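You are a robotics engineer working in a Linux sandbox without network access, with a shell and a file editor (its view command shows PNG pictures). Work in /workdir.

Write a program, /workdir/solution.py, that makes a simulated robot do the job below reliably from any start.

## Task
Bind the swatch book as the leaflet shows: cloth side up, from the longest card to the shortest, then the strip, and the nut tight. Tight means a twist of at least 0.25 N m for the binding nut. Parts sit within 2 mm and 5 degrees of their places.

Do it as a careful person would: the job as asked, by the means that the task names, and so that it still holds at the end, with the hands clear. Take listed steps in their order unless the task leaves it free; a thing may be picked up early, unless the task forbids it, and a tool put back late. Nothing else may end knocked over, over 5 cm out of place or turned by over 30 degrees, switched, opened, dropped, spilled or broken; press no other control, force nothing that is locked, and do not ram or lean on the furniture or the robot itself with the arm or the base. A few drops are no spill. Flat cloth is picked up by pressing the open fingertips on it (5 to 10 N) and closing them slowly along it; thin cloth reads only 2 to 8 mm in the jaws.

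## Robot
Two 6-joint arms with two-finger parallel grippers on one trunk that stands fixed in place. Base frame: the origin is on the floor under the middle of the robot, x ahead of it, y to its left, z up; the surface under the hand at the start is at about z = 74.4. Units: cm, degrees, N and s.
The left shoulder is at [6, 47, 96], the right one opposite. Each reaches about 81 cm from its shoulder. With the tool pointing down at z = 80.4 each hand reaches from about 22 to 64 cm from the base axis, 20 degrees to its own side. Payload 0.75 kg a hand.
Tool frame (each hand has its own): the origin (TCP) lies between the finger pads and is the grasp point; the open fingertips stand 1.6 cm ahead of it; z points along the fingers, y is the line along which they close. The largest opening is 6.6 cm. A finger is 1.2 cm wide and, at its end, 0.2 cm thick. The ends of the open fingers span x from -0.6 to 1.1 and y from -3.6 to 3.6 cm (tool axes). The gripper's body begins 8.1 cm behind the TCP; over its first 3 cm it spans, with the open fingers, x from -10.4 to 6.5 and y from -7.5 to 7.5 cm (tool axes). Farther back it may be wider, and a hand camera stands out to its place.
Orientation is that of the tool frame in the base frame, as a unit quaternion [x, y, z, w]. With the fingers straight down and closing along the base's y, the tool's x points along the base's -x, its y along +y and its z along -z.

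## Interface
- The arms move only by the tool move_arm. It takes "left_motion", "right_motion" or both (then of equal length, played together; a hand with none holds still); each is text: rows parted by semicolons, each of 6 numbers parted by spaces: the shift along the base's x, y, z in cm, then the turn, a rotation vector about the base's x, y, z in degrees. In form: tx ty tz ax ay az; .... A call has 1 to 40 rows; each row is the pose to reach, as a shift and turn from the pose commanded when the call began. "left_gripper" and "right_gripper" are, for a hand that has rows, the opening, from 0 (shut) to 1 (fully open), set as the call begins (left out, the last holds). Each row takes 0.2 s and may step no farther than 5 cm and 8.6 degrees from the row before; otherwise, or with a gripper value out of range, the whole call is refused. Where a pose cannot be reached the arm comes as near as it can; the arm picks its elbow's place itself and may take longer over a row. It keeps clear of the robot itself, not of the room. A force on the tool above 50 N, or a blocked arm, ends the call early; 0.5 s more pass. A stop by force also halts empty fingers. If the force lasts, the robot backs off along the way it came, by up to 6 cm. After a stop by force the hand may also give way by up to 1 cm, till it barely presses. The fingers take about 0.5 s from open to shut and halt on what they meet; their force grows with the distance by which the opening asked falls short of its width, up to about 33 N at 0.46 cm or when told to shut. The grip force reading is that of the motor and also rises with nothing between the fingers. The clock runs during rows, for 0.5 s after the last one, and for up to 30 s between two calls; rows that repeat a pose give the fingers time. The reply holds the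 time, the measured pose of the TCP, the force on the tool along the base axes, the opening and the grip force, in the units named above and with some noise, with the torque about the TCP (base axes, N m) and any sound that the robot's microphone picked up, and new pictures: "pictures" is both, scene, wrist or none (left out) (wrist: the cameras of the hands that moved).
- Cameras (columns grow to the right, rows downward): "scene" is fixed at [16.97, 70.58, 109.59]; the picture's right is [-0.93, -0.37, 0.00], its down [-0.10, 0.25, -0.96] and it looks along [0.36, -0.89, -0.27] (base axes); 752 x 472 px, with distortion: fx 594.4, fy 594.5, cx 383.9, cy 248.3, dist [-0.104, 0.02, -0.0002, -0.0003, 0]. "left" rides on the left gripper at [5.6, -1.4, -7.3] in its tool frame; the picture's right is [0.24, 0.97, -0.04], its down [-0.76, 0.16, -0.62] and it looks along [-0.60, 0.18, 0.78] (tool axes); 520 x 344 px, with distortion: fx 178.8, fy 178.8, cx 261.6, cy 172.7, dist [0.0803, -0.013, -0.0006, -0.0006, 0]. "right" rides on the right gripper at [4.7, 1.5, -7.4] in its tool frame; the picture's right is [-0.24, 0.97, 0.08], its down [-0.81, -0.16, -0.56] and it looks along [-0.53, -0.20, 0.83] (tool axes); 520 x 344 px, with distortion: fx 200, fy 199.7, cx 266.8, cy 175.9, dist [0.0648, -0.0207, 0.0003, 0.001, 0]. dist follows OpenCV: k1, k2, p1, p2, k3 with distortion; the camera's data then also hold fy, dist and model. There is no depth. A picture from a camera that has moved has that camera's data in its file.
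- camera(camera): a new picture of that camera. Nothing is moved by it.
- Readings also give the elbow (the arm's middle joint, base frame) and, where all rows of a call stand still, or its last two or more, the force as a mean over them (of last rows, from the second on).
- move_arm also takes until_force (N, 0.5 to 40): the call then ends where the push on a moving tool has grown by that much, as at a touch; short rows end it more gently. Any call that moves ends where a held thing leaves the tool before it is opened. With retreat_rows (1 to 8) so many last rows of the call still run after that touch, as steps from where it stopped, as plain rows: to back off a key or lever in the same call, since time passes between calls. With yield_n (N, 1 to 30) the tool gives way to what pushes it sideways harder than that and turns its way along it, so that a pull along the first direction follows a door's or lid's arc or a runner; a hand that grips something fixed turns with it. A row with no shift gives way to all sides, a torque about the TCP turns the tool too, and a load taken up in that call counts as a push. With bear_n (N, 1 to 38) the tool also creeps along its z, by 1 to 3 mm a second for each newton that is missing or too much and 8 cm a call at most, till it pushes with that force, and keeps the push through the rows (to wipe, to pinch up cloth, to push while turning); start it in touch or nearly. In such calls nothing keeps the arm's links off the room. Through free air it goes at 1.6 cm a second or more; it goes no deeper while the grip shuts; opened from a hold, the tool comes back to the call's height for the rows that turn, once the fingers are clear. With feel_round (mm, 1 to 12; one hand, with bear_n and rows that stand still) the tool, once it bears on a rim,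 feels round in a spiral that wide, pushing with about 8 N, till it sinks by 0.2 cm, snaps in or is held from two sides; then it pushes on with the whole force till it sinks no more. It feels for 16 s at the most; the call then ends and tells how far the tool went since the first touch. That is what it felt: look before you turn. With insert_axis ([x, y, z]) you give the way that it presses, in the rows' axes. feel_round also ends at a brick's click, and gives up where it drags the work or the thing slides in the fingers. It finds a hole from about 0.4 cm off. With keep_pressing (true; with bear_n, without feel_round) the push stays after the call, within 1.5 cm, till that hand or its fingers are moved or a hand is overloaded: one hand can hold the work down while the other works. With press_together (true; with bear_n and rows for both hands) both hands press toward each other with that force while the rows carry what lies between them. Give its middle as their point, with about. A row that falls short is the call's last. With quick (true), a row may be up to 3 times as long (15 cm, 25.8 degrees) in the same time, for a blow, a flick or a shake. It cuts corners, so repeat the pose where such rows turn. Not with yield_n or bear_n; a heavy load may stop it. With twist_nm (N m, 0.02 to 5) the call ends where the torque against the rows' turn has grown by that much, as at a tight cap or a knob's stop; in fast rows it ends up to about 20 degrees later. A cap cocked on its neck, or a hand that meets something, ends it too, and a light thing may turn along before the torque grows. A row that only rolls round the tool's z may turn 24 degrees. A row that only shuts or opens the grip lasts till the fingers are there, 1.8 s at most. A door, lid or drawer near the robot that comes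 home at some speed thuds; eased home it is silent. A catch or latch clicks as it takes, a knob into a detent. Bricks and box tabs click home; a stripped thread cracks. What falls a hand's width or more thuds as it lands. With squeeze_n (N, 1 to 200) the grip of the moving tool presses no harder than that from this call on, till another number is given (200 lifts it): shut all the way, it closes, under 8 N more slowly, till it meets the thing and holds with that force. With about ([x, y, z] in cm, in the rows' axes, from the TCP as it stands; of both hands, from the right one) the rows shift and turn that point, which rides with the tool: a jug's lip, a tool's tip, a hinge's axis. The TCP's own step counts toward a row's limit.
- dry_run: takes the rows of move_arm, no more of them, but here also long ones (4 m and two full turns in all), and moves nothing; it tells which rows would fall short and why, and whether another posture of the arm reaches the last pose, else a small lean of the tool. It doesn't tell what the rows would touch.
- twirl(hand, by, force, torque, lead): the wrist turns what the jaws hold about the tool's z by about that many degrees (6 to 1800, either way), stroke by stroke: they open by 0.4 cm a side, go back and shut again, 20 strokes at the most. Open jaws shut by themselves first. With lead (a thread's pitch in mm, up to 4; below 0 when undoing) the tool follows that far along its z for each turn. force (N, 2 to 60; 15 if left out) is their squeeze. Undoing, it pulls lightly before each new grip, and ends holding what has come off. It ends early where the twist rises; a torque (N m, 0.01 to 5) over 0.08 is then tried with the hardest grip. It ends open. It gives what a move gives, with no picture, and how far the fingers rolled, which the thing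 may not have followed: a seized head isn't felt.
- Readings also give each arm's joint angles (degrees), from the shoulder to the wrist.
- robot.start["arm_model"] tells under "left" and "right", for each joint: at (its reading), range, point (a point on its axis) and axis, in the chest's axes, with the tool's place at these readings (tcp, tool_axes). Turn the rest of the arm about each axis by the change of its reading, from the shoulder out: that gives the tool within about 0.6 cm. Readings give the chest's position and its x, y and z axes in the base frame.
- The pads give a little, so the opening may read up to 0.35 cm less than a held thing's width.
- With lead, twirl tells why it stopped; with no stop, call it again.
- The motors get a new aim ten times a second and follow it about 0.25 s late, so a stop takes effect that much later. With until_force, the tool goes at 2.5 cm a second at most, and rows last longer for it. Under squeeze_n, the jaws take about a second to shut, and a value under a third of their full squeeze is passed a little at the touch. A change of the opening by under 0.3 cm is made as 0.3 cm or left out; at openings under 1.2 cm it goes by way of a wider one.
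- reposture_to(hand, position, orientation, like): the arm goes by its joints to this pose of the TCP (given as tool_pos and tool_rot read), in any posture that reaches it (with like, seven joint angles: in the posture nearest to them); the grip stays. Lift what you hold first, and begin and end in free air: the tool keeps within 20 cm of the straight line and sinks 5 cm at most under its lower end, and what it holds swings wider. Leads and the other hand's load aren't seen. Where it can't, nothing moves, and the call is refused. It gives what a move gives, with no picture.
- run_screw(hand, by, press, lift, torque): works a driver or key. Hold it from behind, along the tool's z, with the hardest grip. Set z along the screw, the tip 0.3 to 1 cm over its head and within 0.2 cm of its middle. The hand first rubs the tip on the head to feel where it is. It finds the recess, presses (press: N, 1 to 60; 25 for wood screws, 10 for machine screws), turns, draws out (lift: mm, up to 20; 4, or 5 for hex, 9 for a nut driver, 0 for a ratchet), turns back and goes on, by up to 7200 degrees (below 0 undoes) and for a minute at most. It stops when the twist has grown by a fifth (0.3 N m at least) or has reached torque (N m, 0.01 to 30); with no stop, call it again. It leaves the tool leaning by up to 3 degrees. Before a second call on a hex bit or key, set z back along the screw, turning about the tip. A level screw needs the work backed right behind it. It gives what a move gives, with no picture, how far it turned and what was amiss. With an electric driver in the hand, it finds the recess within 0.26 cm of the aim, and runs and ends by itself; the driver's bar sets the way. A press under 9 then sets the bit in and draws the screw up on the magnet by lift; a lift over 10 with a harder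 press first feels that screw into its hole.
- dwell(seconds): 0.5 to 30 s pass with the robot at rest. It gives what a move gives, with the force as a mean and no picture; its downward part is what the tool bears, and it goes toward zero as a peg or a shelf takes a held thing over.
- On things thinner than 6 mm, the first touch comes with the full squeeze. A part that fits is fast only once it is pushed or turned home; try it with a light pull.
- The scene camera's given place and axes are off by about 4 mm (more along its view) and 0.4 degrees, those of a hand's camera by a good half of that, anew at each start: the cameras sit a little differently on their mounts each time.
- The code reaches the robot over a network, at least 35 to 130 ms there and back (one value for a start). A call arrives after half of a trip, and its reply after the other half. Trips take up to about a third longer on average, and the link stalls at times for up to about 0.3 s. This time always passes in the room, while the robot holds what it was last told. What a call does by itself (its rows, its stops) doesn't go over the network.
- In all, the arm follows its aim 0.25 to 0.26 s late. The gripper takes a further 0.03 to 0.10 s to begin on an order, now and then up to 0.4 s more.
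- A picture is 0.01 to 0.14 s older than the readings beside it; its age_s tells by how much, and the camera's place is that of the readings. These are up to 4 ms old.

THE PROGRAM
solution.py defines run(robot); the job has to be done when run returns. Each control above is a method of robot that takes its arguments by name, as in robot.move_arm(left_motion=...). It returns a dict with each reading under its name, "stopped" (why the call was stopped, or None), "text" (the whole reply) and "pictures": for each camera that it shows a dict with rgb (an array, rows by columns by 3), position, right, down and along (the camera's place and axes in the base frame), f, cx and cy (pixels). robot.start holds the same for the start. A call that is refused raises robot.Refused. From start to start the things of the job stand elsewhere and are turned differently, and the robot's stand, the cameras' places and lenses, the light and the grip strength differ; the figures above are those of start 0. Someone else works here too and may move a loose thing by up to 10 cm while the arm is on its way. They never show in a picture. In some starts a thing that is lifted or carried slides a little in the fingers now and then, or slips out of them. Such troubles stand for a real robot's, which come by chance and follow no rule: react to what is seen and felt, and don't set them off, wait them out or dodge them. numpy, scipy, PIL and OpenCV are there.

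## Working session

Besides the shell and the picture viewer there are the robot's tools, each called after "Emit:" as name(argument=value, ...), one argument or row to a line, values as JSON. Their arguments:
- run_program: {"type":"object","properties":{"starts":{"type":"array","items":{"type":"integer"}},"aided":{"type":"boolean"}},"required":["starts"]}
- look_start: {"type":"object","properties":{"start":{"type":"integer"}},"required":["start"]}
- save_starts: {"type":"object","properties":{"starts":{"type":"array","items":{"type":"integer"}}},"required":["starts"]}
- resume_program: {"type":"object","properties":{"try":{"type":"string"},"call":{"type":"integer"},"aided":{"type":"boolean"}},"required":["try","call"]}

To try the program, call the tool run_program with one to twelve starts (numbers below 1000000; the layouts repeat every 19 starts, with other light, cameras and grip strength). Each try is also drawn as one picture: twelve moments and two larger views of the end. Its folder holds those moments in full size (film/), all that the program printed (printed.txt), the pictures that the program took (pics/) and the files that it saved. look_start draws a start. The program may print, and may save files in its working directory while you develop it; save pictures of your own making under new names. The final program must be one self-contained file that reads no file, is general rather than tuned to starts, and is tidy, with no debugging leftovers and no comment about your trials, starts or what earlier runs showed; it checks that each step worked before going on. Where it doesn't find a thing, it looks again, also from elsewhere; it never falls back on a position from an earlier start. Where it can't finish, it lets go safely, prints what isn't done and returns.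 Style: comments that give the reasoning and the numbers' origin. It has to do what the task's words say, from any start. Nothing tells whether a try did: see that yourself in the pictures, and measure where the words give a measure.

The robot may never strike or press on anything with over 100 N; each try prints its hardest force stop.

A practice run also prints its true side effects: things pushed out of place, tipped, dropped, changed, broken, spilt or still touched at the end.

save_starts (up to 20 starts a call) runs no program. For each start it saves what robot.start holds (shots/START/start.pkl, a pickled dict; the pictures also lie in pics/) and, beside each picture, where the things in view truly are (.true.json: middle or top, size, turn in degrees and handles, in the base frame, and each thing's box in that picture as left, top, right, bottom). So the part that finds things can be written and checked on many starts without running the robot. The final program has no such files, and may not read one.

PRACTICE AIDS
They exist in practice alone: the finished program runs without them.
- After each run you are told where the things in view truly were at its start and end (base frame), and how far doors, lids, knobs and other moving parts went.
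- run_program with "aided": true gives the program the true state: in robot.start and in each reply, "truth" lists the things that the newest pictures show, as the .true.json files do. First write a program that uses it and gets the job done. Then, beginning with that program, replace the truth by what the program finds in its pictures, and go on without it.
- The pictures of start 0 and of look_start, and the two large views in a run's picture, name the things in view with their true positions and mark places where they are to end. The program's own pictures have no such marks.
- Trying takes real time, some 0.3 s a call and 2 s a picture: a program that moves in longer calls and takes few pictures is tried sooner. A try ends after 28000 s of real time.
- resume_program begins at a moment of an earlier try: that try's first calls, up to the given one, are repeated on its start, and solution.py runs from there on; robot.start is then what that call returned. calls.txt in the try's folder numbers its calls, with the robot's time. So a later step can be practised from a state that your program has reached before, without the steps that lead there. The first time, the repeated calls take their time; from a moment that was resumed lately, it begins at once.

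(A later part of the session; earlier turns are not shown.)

View /workdir/v/ends.png

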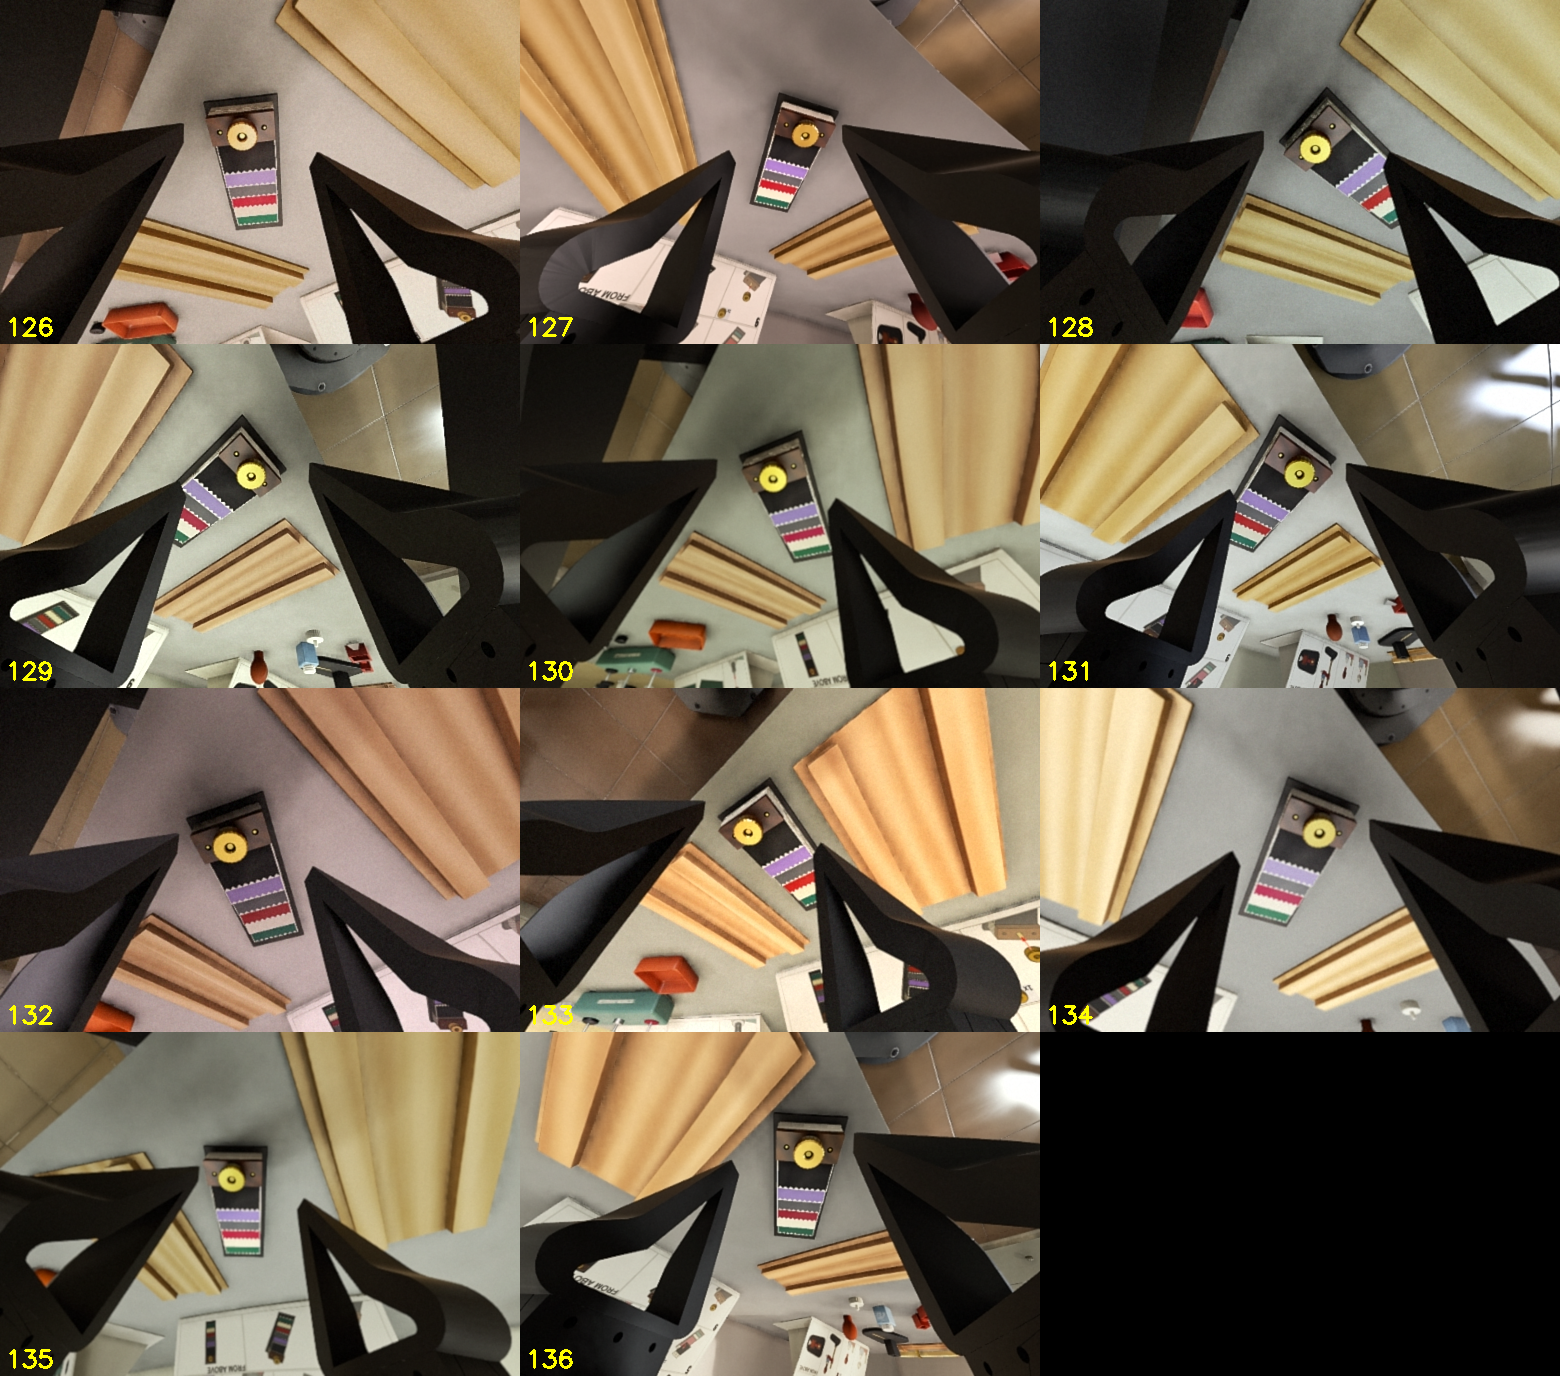

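View /workdir/runs/073_start135/film.png

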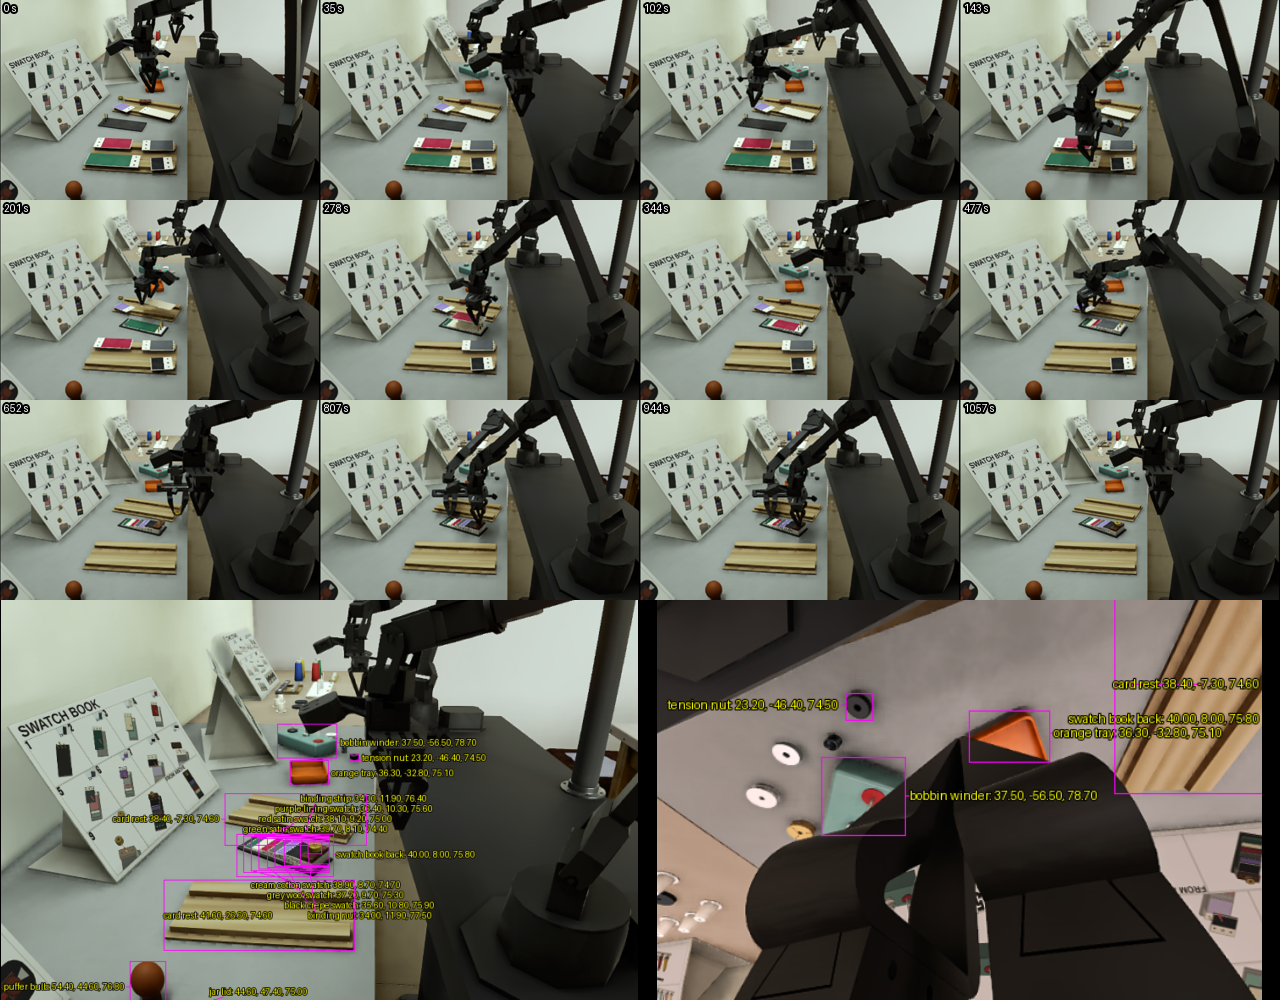

